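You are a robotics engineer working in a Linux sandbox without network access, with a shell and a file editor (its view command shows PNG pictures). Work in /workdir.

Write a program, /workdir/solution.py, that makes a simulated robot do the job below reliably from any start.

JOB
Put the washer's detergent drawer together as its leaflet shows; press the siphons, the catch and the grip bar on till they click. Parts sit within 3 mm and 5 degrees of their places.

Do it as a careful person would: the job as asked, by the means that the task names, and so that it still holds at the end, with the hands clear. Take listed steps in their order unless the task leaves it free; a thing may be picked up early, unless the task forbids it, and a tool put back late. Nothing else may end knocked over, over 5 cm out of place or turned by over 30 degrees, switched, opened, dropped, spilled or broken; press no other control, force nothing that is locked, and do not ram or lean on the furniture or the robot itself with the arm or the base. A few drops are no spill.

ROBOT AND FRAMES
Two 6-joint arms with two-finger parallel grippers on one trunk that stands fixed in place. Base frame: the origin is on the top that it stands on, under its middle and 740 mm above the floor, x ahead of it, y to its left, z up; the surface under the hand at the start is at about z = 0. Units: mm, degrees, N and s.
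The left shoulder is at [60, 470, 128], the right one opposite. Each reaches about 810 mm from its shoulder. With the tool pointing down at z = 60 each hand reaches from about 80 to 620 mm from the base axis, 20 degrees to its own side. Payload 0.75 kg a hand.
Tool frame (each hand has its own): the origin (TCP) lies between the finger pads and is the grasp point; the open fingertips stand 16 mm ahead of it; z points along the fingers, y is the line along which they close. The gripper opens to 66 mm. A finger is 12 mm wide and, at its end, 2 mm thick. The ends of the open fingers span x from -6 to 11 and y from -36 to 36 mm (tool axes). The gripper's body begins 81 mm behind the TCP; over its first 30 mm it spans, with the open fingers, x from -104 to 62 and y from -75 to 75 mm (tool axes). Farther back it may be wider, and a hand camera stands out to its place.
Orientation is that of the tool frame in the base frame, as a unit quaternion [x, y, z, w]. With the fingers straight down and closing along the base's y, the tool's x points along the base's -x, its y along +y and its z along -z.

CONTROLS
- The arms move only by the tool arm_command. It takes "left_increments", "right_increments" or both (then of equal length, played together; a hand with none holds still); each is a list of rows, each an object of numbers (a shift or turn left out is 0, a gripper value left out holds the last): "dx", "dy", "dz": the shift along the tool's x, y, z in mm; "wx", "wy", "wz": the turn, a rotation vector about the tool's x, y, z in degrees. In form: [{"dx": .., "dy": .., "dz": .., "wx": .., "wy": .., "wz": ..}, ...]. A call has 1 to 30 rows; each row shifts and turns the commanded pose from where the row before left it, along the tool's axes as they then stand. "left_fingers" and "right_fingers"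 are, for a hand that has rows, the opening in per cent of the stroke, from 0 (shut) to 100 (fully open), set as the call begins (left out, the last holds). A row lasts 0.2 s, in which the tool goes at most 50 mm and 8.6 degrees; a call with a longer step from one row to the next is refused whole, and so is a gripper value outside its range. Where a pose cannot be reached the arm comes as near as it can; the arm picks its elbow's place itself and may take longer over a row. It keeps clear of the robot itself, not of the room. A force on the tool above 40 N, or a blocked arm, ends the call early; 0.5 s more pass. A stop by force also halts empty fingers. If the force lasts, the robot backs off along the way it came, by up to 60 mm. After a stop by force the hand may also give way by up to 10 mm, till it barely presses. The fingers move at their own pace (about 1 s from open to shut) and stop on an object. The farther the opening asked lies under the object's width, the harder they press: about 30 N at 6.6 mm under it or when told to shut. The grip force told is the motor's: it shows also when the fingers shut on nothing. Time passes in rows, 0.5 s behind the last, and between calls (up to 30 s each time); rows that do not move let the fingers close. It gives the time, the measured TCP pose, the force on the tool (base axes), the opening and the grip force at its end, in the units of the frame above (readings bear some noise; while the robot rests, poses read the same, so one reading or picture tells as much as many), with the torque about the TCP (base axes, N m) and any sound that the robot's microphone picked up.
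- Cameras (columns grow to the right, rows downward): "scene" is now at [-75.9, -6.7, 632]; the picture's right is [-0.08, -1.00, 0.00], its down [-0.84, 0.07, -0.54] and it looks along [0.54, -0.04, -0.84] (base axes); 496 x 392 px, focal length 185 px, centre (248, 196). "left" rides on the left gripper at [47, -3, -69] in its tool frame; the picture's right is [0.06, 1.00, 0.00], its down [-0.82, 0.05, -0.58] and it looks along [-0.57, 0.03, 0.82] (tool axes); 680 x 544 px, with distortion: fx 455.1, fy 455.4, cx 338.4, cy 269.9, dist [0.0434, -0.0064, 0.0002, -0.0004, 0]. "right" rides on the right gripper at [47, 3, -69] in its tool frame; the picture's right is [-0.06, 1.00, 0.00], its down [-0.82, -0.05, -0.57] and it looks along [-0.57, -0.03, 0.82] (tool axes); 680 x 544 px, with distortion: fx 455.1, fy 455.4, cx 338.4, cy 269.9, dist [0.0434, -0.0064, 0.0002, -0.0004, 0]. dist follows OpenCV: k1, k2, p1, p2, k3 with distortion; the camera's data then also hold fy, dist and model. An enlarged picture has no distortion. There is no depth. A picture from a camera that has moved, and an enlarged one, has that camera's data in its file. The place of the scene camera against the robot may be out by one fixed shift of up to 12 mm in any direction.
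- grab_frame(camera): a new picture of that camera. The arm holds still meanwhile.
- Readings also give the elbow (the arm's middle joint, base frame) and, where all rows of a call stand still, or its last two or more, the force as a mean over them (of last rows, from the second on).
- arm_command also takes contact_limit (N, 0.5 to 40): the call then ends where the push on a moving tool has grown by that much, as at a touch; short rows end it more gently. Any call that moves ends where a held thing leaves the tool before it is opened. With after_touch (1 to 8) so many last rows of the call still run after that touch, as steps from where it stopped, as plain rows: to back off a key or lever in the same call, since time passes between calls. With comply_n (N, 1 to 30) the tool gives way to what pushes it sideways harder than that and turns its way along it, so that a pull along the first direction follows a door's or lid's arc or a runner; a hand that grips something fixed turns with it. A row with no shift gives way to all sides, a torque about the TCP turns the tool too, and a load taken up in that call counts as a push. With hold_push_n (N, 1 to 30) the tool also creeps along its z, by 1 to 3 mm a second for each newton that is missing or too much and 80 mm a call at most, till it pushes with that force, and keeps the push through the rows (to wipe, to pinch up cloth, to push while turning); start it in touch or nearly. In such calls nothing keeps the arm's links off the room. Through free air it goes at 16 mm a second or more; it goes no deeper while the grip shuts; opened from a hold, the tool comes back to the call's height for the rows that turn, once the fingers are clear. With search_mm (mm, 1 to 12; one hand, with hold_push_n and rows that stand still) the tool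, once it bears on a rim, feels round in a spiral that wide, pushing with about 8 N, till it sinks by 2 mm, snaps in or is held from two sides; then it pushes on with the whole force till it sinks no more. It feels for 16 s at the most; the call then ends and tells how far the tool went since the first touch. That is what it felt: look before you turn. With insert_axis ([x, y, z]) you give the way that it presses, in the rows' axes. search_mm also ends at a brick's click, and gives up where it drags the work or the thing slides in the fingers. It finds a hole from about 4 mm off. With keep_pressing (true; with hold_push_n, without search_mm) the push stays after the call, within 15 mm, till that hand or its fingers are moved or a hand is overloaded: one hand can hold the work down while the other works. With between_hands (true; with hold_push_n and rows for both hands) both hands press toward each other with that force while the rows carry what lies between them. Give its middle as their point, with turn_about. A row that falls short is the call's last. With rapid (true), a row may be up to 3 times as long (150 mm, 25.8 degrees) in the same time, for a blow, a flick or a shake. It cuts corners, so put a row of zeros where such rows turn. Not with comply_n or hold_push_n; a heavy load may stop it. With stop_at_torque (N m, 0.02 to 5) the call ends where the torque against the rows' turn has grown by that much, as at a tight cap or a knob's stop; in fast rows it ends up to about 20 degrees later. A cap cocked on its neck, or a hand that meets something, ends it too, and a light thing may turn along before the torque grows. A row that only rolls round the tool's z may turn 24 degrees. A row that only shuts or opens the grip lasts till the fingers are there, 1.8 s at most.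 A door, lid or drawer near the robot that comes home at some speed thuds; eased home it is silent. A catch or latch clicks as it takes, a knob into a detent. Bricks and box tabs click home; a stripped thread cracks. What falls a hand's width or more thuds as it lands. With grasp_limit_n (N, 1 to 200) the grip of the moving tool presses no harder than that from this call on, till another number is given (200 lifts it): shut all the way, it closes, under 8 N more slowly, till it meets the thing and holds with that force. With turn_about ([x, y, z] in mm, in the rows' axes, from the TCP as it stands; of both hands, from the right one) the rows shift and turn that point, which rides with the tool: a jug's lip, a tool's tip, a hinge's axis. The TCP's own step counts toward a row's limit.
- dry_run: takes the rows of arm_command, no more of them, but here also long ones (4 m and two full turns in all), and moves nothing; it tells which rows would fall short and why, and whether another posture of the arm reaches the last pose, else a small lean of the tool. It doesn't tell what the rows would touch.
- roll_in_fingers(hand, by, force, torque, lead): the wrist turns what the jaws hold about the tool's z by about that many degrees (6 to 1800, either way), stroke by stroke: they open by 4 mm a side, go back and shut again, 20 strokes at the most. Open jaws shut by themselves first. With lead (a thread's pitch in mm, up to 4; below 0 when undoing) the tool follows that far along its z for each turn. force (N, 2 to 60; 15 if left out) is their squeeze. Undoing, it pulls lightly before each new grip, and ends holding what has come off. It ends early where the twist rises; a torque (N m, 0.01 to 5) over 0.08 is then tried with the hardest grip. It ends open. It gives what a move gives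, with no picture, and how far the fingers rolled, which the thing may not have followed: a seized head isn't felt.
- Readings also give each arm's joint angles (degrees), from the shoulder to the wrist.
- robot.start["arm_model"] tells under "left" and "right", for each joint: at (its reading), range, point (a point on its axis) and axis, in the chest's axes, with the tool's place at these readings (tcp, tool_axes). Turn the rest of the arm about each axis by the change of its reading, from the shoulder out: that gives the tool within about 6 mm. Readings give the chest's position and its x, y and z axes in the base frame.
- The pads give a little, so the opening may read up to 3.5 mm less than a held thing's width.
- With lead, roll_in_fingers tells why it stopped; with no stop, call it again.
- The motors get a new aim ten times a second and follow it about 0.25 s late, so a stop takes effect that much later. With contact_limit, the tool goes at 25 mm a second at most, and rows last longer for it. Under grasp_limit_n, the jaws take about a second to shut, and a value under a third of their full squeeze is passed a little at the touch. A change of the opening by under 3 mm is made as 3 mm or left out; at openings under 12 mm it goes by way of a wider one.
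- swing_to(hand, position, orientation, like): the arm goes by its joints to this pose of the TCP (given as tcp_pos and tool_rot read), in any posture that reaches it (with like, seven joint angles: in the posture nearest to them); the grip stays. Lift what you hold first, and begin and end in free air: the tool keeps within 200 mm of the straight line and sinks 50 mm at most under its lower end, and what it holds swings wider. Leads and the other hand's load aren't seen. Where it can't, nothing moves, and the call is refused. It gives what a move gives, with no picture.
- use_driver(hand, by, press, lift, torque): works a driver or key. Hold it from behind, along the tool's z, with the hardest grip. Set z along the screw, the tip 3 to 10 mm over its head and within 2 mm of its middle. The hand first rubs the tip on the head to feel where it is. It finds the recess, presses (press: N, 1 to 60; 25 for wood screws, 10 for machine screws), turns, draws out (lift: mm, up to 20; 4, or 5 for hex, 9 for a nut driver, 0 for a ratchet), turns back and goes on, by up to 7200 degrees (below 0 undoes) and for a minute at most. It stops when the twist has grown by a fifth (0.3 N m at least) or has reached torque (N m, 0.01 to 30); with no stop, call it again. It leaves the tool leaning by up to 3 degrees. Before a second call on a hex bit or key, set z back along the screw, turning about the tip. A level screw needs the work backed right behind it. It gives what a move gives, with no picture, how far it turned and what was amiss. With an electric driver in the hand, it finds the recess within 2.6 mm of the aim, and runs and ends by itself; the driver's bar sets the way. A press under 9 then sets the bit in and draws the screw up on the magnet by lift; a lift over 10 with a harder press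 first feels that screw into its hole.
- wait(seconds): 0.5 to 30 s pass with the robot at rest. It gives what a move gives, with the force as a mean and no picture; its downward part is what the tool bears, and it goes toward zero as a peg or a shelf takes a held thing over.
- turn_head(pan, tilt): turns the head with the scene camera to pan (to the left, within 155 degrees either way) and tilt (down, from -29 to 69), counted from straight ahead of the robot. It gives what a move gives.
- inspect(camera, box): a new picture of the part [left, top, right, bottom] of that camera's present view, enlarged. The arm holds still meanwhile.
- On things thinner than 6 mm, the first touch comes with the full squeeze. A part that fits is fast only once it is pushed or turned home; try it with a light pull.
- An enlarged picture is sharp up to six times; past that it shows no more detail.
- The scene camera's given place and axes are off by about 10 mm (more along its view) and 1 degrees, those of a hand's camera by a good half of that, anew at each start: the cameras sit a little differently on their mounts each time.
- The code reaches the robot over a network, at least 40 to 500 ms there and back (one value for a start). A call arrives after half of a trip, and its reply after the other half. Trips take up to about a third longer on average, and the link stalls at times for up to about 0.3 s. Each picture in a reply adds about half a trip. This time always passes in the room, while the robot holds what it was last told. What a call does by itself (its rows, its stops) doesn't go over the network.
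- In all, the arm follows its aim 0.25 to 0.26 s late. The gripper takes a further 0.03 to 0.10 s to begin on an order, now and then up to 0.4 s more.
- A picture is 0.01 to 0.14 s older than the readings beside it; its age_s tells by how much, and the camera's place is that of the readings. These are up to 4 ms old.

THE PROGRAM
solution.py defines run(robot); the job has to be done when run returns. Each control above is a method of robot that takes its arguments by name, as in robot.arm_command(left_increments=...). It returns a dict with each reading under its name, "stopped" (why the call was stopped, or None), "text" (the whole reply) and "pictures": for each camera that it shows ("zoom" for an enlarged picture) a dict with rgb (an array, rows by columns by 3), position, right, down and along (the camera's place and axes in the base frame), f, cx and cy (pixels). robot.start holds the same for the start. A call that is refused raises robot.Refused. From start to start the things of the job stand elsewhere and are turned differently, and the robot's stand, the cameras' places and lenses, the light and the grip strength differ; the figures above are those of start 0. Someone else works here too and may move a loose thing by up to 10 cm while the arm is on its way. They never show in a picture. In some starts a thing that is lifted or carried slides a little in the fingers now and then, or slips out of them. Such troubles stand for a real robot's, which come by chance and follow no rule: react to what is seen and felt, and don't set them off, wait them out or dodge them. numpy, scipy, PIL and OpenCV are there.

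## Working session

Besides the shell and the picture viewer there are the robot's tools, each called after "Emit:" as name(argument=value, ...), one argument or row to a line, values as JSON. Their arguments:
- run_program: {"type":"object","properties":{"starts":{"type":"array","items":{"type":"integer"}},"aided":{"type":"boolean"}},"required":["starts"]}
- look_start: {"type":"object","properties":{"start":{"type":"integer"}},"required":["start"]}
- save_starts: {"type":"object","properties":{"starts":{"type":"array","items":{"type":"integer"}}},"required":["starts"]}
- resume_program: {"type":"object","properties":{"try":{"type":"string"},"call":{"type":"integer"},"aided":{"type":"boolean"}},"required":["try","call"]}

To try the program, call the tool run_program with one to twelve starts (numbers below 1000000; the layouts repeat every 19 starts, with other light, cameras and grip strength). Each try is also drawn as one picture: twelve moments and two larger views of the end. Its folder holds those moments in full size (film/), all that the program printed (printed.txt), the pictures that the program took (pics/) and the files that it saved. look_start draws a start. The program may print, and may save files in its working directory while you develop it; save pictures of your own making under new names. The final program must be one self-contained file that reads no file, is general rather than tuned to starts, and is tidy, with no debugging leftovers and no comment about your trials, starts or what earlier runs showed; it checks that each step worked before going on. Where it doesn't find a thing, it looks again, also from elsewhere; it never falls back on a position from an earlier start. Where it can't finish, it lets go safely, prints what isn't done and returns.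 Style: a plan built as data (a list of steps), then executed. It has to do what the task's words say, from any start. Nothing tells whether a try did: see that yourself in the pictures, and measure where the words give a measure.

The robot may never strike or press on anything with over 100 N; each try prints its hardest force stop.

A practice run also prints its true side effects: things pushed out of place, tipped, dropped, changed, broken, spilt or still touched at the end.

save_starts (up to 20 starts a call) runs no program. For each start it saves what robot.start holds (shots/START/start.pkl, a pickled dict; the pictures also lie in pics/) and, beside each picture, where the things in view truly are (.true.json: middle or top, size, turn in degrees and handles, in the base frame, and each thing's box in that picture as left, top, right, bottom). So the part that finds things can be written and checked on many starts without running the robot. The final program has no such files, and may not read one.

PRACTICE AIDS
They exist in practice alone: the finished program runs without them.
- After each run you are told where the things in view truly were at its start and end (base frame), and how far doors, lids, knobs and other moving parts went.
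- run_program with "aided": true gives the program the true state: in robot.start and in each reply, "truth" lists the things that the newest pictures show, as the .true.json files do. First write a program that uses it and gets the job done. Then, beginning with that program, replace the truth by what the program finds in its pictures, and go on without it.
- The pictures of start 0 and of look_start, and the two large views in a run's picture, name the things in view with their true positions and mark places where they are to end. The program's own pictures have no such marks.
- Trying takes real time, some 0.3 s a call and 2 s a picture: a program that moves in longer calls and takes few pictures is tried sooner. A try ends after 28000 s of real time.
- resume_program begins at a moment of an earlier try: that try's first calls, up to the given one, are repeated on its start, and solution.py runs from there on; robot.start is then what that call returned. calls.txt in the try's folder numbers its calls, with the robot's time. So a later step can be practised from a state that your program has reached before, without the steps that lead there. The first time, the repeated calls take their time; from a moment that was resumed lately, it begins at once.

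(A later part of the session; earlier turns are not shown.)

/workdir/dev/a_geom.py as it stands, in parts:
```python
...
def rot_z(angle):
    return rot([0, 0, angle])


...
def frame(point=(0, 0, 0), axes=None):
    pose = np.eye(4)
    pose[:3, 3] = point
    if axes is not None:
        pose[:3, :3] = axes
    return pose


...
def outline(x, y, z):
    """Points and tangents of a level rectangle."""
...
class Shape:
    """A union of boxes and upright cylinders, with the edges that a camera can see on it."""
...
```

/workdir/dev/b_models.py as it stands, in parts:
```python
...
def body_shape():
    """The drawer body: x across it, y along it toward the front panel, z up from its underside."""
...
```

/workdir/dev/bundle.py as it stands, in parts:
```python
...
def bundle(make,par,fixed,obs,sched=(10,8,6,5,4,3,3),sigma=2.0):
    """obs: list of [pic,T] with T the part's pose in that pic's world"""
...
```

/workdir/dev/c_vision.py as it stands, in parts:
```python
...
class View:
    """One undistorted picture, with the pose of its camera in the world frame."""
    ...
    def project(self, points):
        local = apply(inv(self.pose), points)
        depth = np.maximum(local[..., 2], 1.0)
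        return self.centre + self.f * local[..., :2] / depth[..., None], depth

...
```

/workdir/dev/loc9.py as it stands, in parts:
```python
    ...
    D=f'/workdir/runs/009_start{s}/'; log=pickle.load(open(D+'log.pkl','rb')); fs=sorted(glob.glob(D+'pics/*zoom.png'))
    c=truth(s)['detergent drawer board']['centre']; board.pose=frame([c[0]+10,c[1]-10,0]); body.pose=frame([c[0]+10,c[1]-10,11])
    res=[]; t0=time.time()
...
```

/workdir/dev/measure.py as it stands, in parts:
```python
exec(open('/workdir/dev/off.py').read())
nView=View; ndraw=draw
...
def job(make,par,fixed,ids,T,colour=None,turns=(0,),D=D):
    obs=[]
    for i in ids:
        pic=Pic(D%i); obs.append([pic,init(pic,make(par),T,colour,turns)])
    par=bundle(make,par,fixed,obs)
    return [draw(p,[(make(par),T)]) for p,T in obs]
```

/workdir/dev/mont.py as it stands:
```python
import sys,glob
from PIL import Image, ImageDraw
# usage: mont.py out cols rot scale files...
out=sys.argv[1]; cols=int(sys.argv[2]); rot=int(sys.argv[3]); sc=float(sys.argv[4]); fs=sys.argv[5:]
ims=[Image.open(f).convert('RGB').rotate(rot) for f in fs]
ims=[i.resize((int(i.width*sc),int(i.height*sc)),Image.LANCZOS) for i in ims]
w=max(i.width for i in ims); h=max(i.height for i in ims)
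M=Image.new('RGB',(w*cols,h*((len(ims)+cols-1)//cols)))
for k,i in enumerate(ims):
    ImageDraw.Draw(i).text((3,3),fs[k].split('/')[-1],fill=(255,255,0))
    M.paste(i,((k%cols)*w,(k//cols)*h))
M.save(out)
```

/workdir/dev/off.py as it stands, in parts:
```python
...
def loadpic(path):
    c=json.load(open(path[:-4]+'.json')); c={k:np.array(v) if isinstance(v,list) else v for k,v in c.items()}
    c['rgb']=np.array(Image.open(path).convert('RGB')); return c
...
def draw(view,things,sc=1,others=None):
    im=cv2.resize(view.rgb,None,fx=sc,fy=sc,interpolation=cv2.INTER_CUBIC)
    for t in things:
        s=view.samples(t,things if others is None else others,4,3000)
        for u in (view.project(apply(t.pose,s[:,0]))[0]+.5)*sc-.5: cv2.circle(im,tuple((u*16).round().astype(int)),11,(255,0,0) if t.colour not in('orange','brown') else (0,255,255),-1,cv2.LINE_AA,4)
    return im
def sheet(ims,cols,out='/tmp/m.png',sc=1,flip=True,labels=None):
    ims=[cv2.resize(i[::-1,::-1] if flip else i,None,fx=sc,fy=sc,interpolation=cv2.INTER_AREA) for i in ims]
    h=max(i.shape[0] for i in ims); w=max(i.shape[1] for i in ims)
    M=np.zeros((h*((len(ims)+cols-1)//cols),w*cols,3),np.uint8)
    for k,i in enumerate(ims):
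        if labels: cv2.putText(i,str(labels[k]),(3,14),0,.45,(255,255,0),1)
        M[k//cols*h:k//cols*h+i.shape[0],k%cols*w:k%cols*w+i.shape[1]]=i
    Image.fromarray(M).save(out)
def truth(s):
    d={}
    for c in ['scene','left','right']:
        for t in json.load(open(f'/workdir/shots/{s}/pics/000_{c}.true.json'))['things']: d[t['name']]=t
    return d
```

View /tmp/m.png

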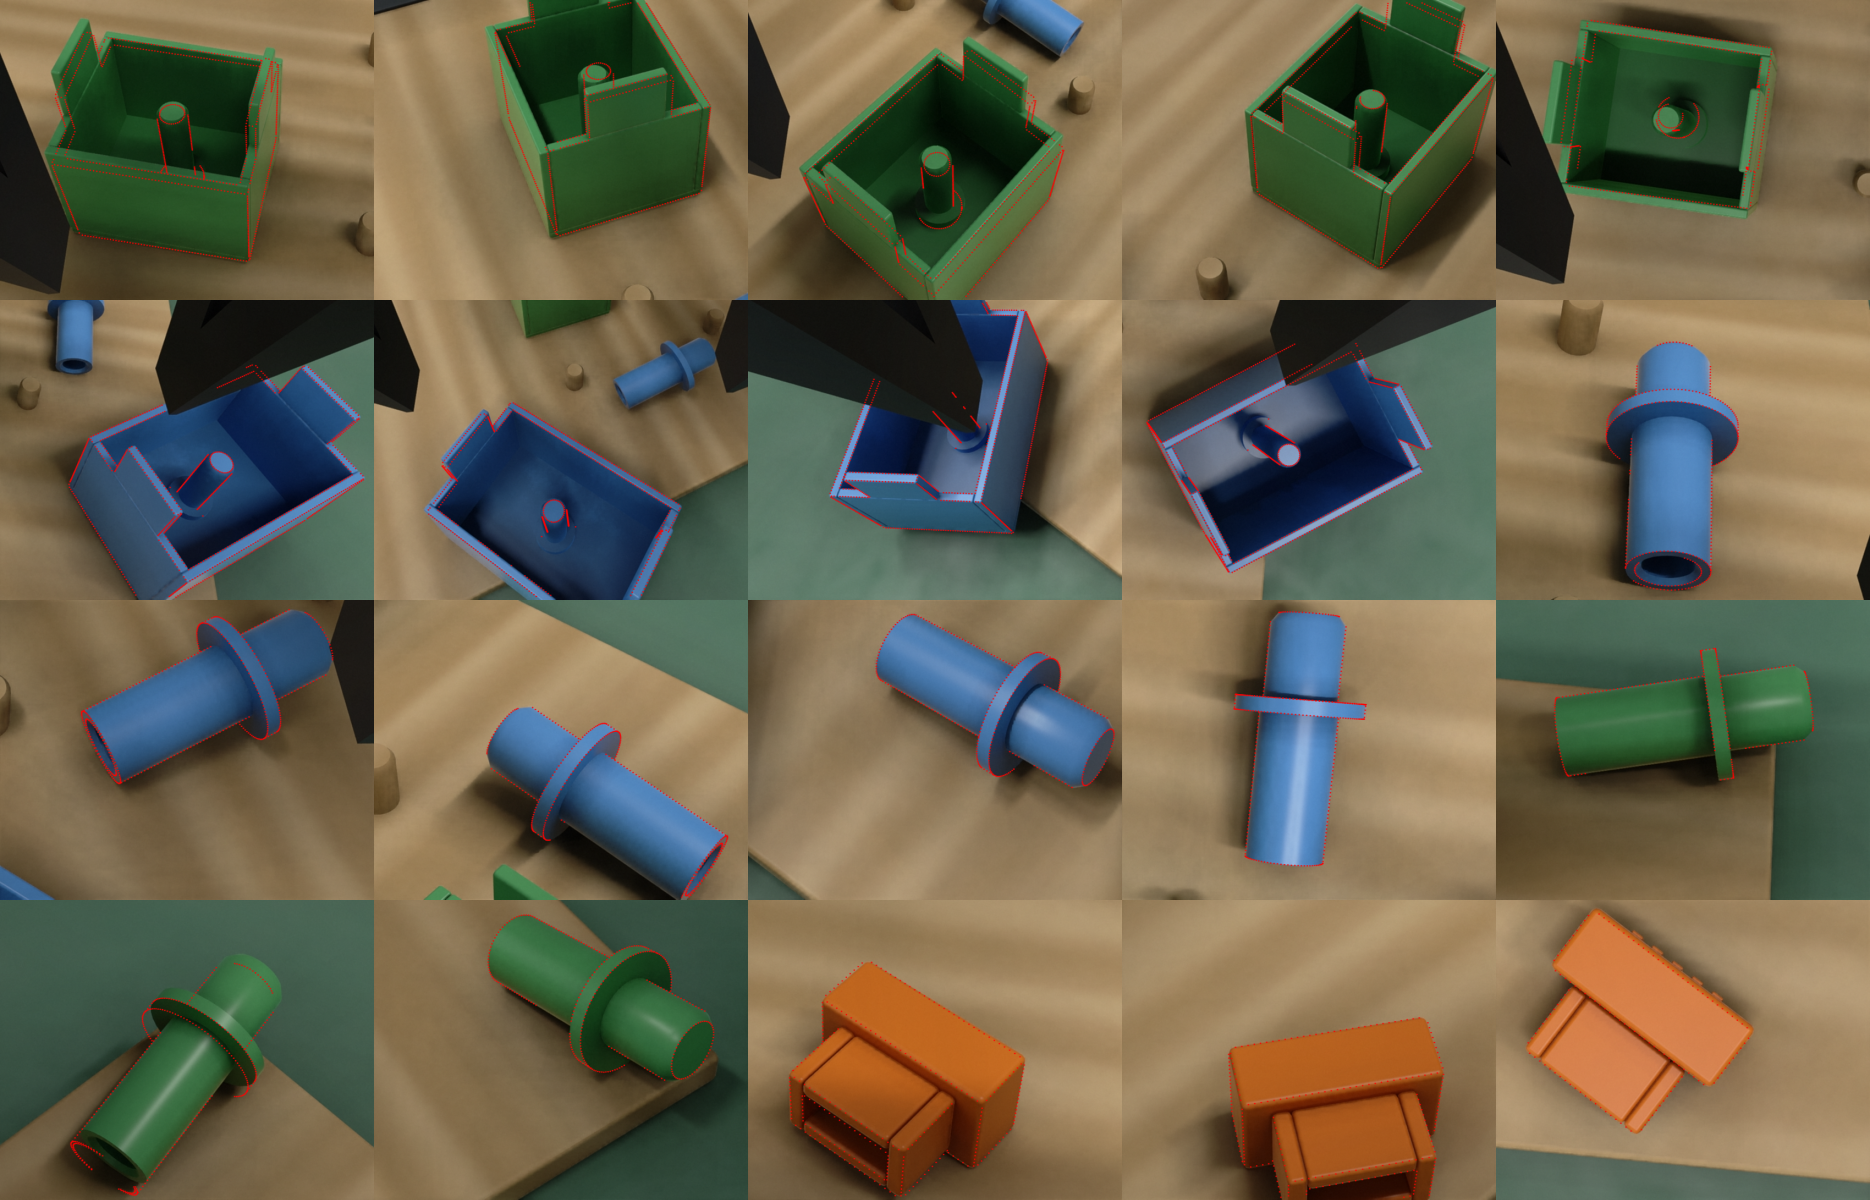

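```bash
cd /workdir; cat > /tmp/t5.py <<'E'
exec(open('/workdir/dev/measure.py').read())
ims=[]
c=dict(L=60,W=54,t=3,h=42,f=3,b=.6,tw=24,H=60,br=8,bh=6,pr=5,ph=38,pc=1)
ims+=job(cup,dict(c),['b','L','f'],[121,127,133,139,144],frame([400,-258,9],rot_z(-4)),'green')
p=dict(t=14,h=66,b=2.5,r0=48.5,r1=51.5,l0=3.6,l1=6.7,li=42.5,rh=49,rb=.6,pr=3,ph=74,px=30,py=7)
ims+=job(panel,dict(p),['rb','b'],[70,73,77,81,86,90,118],frame([449,235.5,9]))
ims+=job(bar,dict(W=16,g=8,H=15,b0=.6,b=1.5),['b','b0'],[70,73,81,86,90],frame([419,287,9],rot_z(-14)),'brown')
sheet(ims,4,sc=.7)
E
time python3 /tmp/t5.py
```

```text
W=53.80 t=3.13 h=40.98 tw=24.14 H=58.67 br=8.24 bh=4.57? pr=4.84 ph=37.57 pc=0.89
scores [0.76 0.61 0.37 0.49 0.37]
t=14.34 h=66.56 r0=48.33 r1=52.13 l0=4.17 l1=6.89 li=42.41 rh=51.19 pr=2.98 ph=75.06 px=29.88 py=7.45
scores [0.79 0.77 0.69 0.71 0.63 0.69 0.77]
W=15.78 g=8.00? H=17.88?
scores [0.56 0.68 0.62 0.78 0.7 ]
real	0m10.179s
user	0m12.377s
sys	0m0.153s
```

View /tmp/m.png

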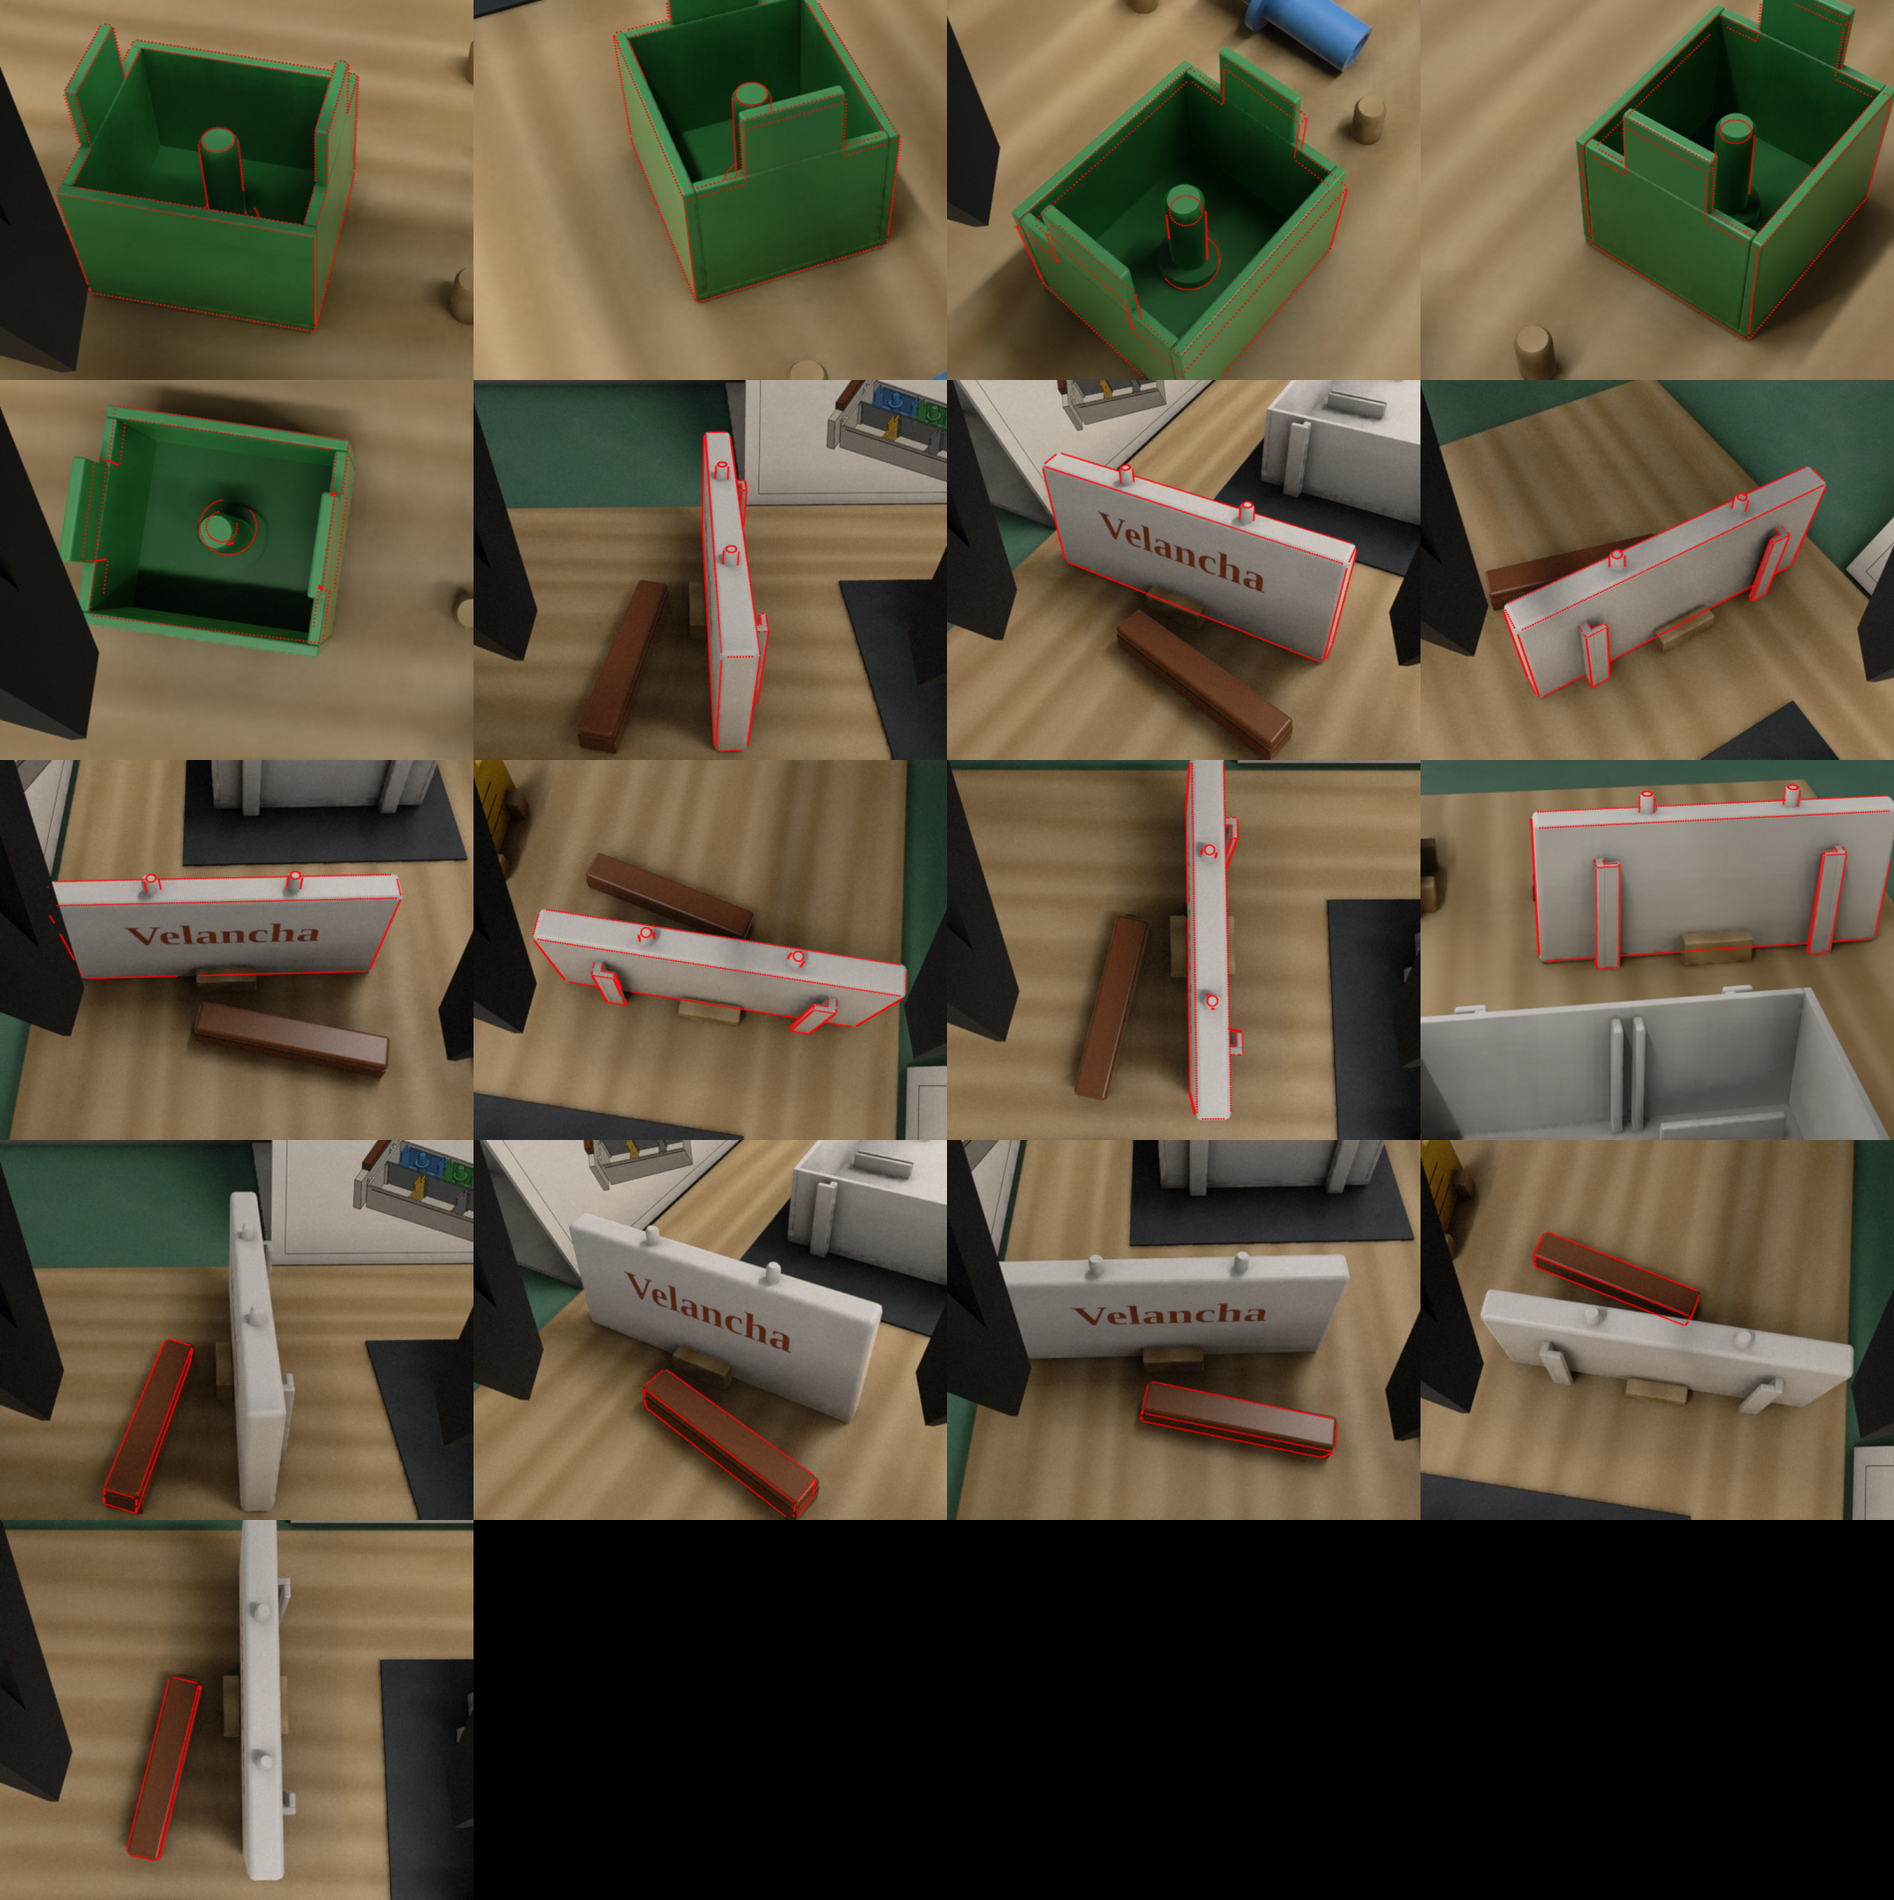

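```bash
cd /workdir; cat > /tmp/t6.py <<'E'
exec(open('/workdir/dev/off.py').read())
out=pickle.load(open('/workdir/dev/loc9.pkl','rb'))
def ortho(s,i,x,y,z,k=4):
    h,f,C,T,sc,M,r,cov=out[s][i]; v=View(loadpic(f),T,[],[1,1,1])
    c=truth(s)['detergent drawer board']['centre']; o=np.array([c[0]+10,c[1]-10,0])
    X,Y=np.meshgrid(np.arange(x[1],x[0],-1/k),np.arange(y[1],y[0],-1/k),indexing='ij')
    px=v.project(np.stack([X,Y,0*X+z],-1)+o)[0].astype(np.float32)
    im=cv2.remap(v.rgb,px,None,cv2.INTER_CUBIC)
    for a in range(int(np.ceil(x[0]/20))*20,x[1],20): 
        cv2.line(im,(0,int((x[1]-a)*k)),(im.shape[1],int((x[1]-a)*k)),(255,255,255),1); cv2.putText(im,str(a),(0,int((x[1]-a)*k)-2),0,.4,(255,255,0))
    for a in range(int(np.ceil(y[0]/20))*20,y[1],20): 
        cv2.line(im,(int((y[1]-a)*k),0),(int((y[1]-a)*k),im.shape[0]),(255,255,255),1); cv2.putText(im,str(a),(int((y[1]-a)*k)+2,10),0,.4,(255,255,0))
    return im
ims=[ortho(10,5,(-170,30),(170,380),21),ortho(10,5,(-30,170),(130,340),21),ortho(10,14,(-50,150),(-410,-200),23),ortho(10,1,(-170,30),(-105,105),21)]
sheet(ims,2,flip=False)
E
python3 /tmp/t6.py
```

```text
(no output)
```

View /tmp/m.png

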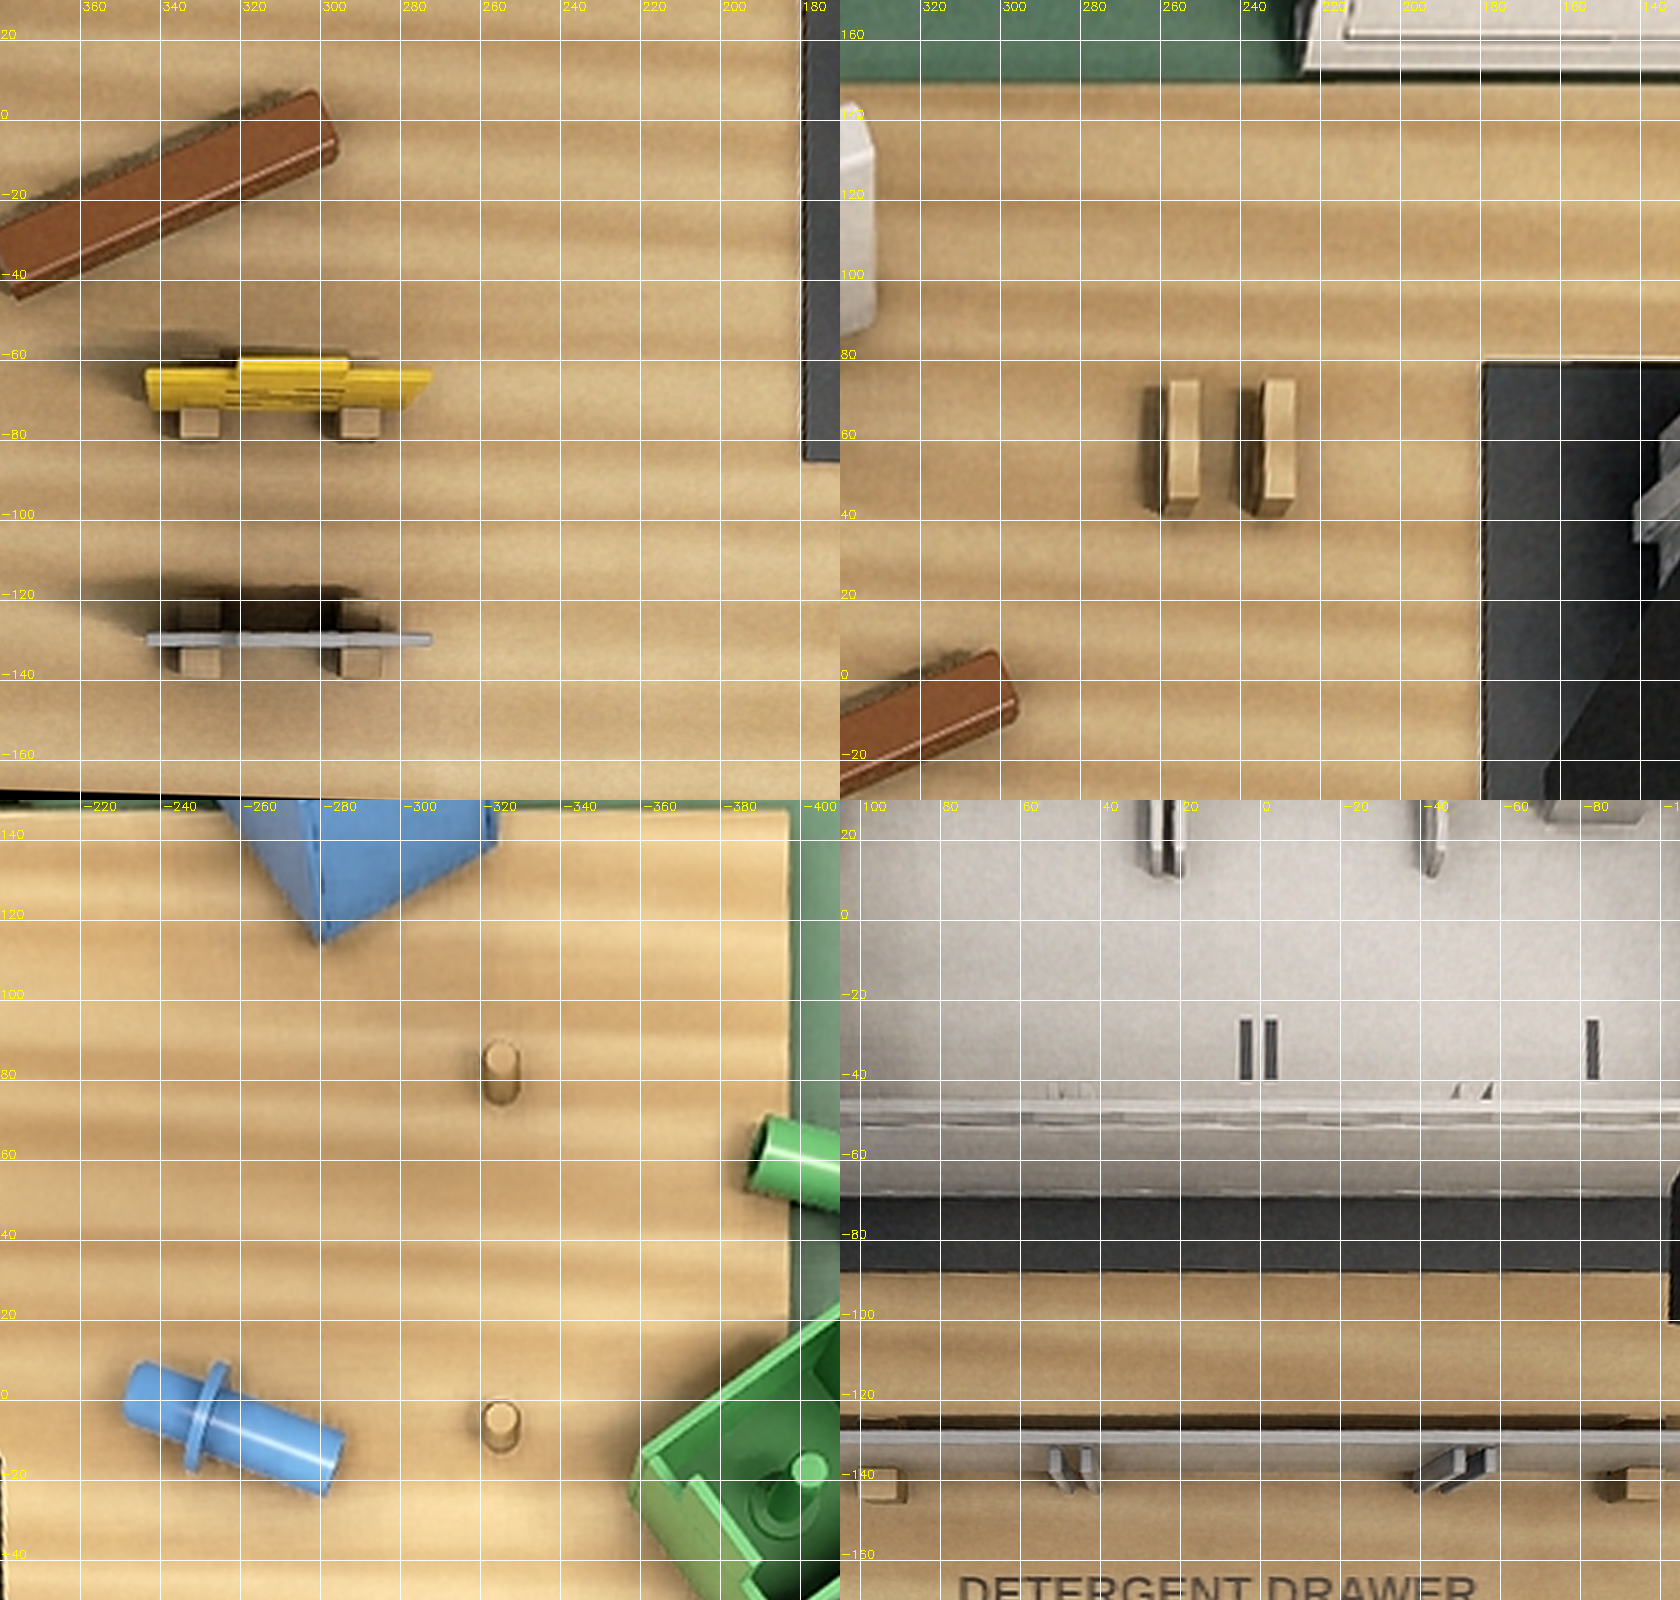

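```bash
cd /workdir; cat > /tmp/t7.py <<'E'
exec(open('/workdir/dev/measure.py').read())
out=pickle.load(open('/workdir/dev/loc9.pkl','rb'))
BODY=body_shape()
def make(p):
    B=[list(b+[0,0,11,0,0,11,0]) for b in BODY.boxes]
    B+=[box((p['bx0'],p['bx1']),(p['by0'],p['by1']),(0,9),1.0),box((p['mx0'],p['mx1']),(p['my0'],p['my1']),(9,11),.3)]
    for x,ys in ((p['fx'],(p['fy']-p['fd'],p['fy']+p['fd'])),(p['sx'],(p['fy']-p['fd'],p['fy']+p['fd'])),(p['lx'],(-p['ld'],p['ld']))):
        for y in ys:
            for s in (-1,1): B.append(box((x+s*p['g'],x+s*p['o']),(y-5,y+5),(9,p['h']),.8))
    for s in (-1,1): B.append(box((p['px']-15,p['px']+15),(p['py']+s*p['pg'],p['py']+s*p['po']),(9,p['ph']),.8))
    for x in (p['fx'],p['sx']): B+=[box((x-1.5,x+1.5),(p['fy']-p['w'],p['fy']+p['w']),(9,57),.6),box((x-1.5,x+1.5),(p['fy']-12,p['fy']+12),(57,71),.6)]
    x=p['lx']; B.append(box((x-1.5,x+1.5),(p['l0'],p['l1']),(9,p['lh']),.6))
    for y in (p['y1'],p['y2']):
        for s in (-1,1): B.append(box((x-7.5,x-1.5),(y+s*1.9,y+s*5),(9,p['rh']),.9))
    return Shape(B,[rod(p['r'],(9,23),x,p['qy'],1.0) for x in (p['q0'],p['q1'])],spacing=2.0)
par=dict(bx0=-178,bx1=158,by0=-400,by1=420,mx0=-86,mx1=86,my0=-150,my1=180,fx=-70,sx=-130,lx=-135,fy=310,fd=20,ld=95,g=2,o=10,h=21,px=60,py=242,pg=8,po=16,ph=21,w=32.5,l0=-126.5,l1=126.5,lh=57,y1=45.5,y2=-43.6,rh=53,r=4.7,qy=-325,q0=-5,q1=85)
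obs=[]
for s,ids in ((10,(0,1,2,4,5,6,7,8,9,10,11,14,17)),(15,(0,1,5,7,8,9,10,11,13,14,17)),(9,(0,1,5,7,8,9,10,14))):
    c=truth(s)['detergent drawer board']['centre']
    for i in ids:
        h,f,C,T,sc,M,r,cov=out[s][i]; pic=Pic(f); pic.T=T; obs.append([pic,frame([c[0]+10,c[1]-10,0])])
par=bundle(make,par,[],obs,sched=(6,5,4,3,3))
sheet([draw(p,[(make(par),T)]) for p,T in [obs[k] for k in (1,4,5,7,11,12)]],3,sc=.93)
E
time python3 /tmp/t7.py
```

```text
bx0=-177.70 bx1=158.14 by0=-399.57 by1=419.62 mx0=-85.09 mx1=84.83 my0=-150.11 my1=174.95 fx=-69.74 sx=-129.68 lx=-134.43 fy=309.58 fd=20.04 ld=94.98 g=1.57? o=10.04 h=23.51 px=59.89 py=241.46 pg=7.93 po=15.99 ph=20.74 w=32.53 l0=-126.44 l1=126.29 lh=57.86 y1=44.91 y2=-45.02 rh=53.65 r=4.38 qy=-325.07 q0=-4.56 q1=85.19
scores [0.83 0.74 0.82 0.79 0.63 0.82 0.8  0.85 0.74 0.72 0.8  0.47 0.73 0.74 0.7  0.63 0.81 0.68 0.72 0.73 0.81 0.79 0.66 0.75 0.78 0.72 0.72 0.85 0.78 0.7  0.75 0.78]
real	1m59.575s
user	2m14.287s
sys	0m0.529s
```

View /tmp/m.png

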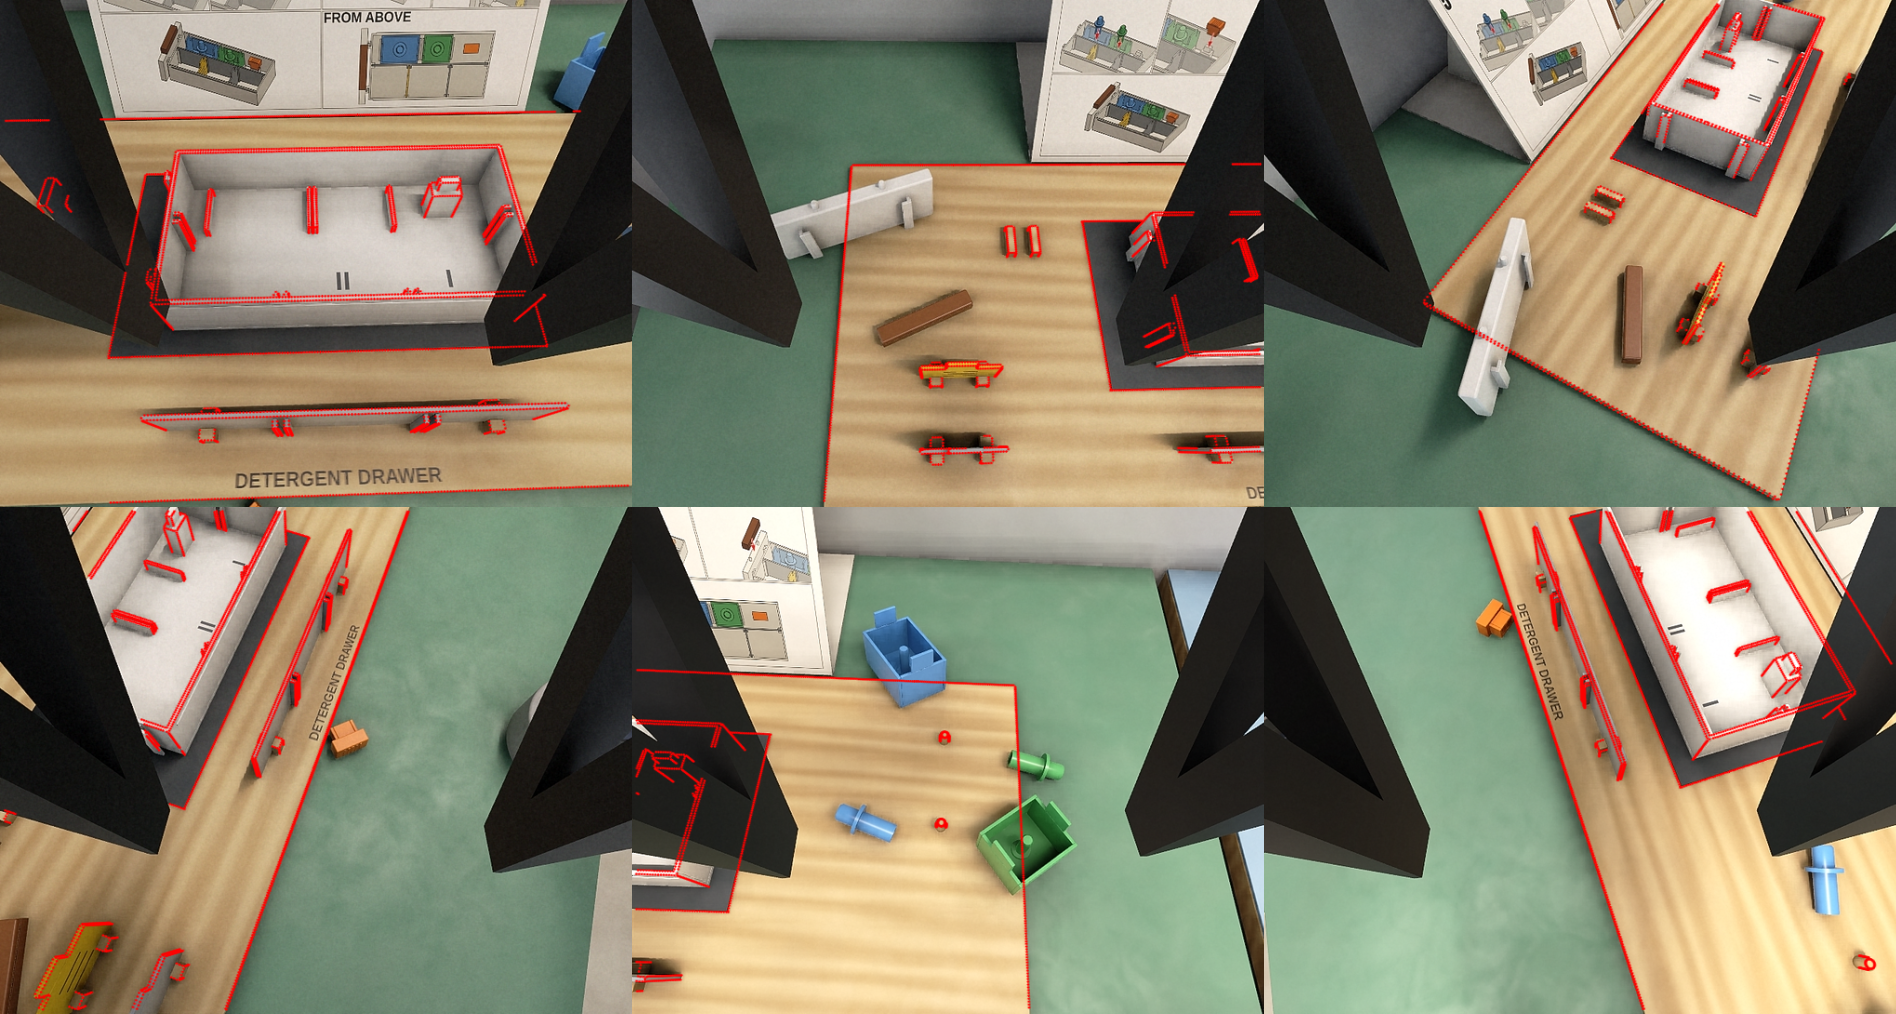

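```bash
cd /workdir; cat > /tmp/t7.py <<'E'
exec(open('/workdir/dev/measure.py').read())
out=pickle.load(open('/workdir/dev/loc9.pkl','rb'))
def make(p):
    W,L,t,H=p['W'],130,p['t'],p['H']
    B=[box(2*W,260,(0,3),.5)]
    for s in (-1,1):
        B+=[box(((W-t)*s,W*s),260,(3,H),.6),box(2*(W-t),((L-t)*s,L*s),(3,H),.6),
            box((p['h0']*s,p['h1']*s),(130,p['k0']),(0,p['hh']),.9),box((p['h0']*s,p['h2']*s),(p['k0'],p['k1']),(0,p['hh']),.9)]
        B+=[box((p['lx']+p['g']*w,p['lx']+p['o']*w),((L-t-p['d'])*s,(L-t)*s),(3,p['rh']),.9) for w in (-1,1)]
        B+=[box((-W+t,-W+t+p['d']),(y+p['g']*s,y+p['o']*s),(3,p['rh']),.9) for y in (p['y1'],p['y2'])]
    B+=[box((p['c0'],p['c1']),(y-1.5,y+1.5),(3,p['ch']),.9) for y in (p['a'],p['b'],p['c'],p['e'])]
    B+=[box((p['px']-p['pw'],p['px']+p['pw']),(p['py']-p['pl'],p['py']+p['pl']),(3,p['p1']),.9),box((p['px']-p['tw'],p['px']+p['tw']),(p['py']-p['tl'],p['py']+p['tl']),(p['p1'],p['p2']),.9)]
    return Shape(B,marks=[outline((p['m0'],p['m1']),(y-1.6,y+1.6),3.1) for y in (p['my'],-p['mm'],p['mm'])],spacing=1.5)
par=dict(W=65.5,t=3.1,H=52.1,h0=38,h1=42,h2=47.9,k0=133.6,k1=136.7,hh=49,lx=5,g=1.9,o=5,d=6.3,rh=47.2,y1=45,y2=-44.5,c0=14,c1=55.6,ch=15,a=109.5,b=24.5,c=20.6,e=-44.5,px=34.8,py=-85,pw=7.1,pl=12,p1=35.6,tw=3.1,tl=8,p2=47.6,m0=-37.6,m1=-22.1,my=-84.8,mm=3.2)
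obs=[]
for s,ids in ((10,(0,1,2,3,4,9,10,11,12,13)),(15,(2,3,11,12)),(9,(2,3,11,12)),(1,(2,3,11,12)),(18,(2,3,11,12))):
    c=truth(s)['detergent drawer board']['centre']
    for i in ids:
        h,f,C,T,sc,M,r,cov=out[s][i]
        if sc>.75: pic=Pic(f); pic.T=T; obs.append([pic,frame([c[0]+10,c[1]-10,11])])
par=bundle(make,par,[],obs,sched=(5,4,3,3))
sheet([draw(p,[(make(par),T)]) for p,T in [obs[k] for k in (2,3,7,8)]],2,sc=1.3)
E
time python3 /tmp/t7.py; D=runs/007_start0/pics; python3 dev/mont.py /tmp/m2.png 6 180 0.45 $D/0{04,06,07,10,11,13,16,17,18,22,23,24,28,29,30,34,35,36,95,96,97}_zoom.png $D/1{00,01,02,06,07,08,12,13,14}_zoom.png
```

```text
W=66.13 t=3.26 H=50.52 h0=37.75 h1=41.99 h2=47.66 k0=133.91 k1=136.97 hh=48.85 lx=5.08 g=1.83 o=5.29 d=6.44 rh=46.52 y1=45.03 y2=-44.96 c0=14.08 c1=55.69 ch=14.08 a=110.07 b=25.37 c=20.23 e=-44.08 px=35.09 py=-84.84 pw=7.09 pl=12.01 p1=34.31 tw=3.01 tl=7.97 p2=46.31 m0=-37.39 m1=-22.06 my=-84.79 mm=3.18
scores [0.92 0.83 0.89 0.8  0.85 0.91 0.83 0.88 0.82 0.83 0.84 0.75 0.86 0.83 0.89 0.84 0.79 0.88 0.78 0.84 0.76 0.84 0.84 0.86]
real	0m39.639s
user	0m49.082s
sys	0m0.263s
```

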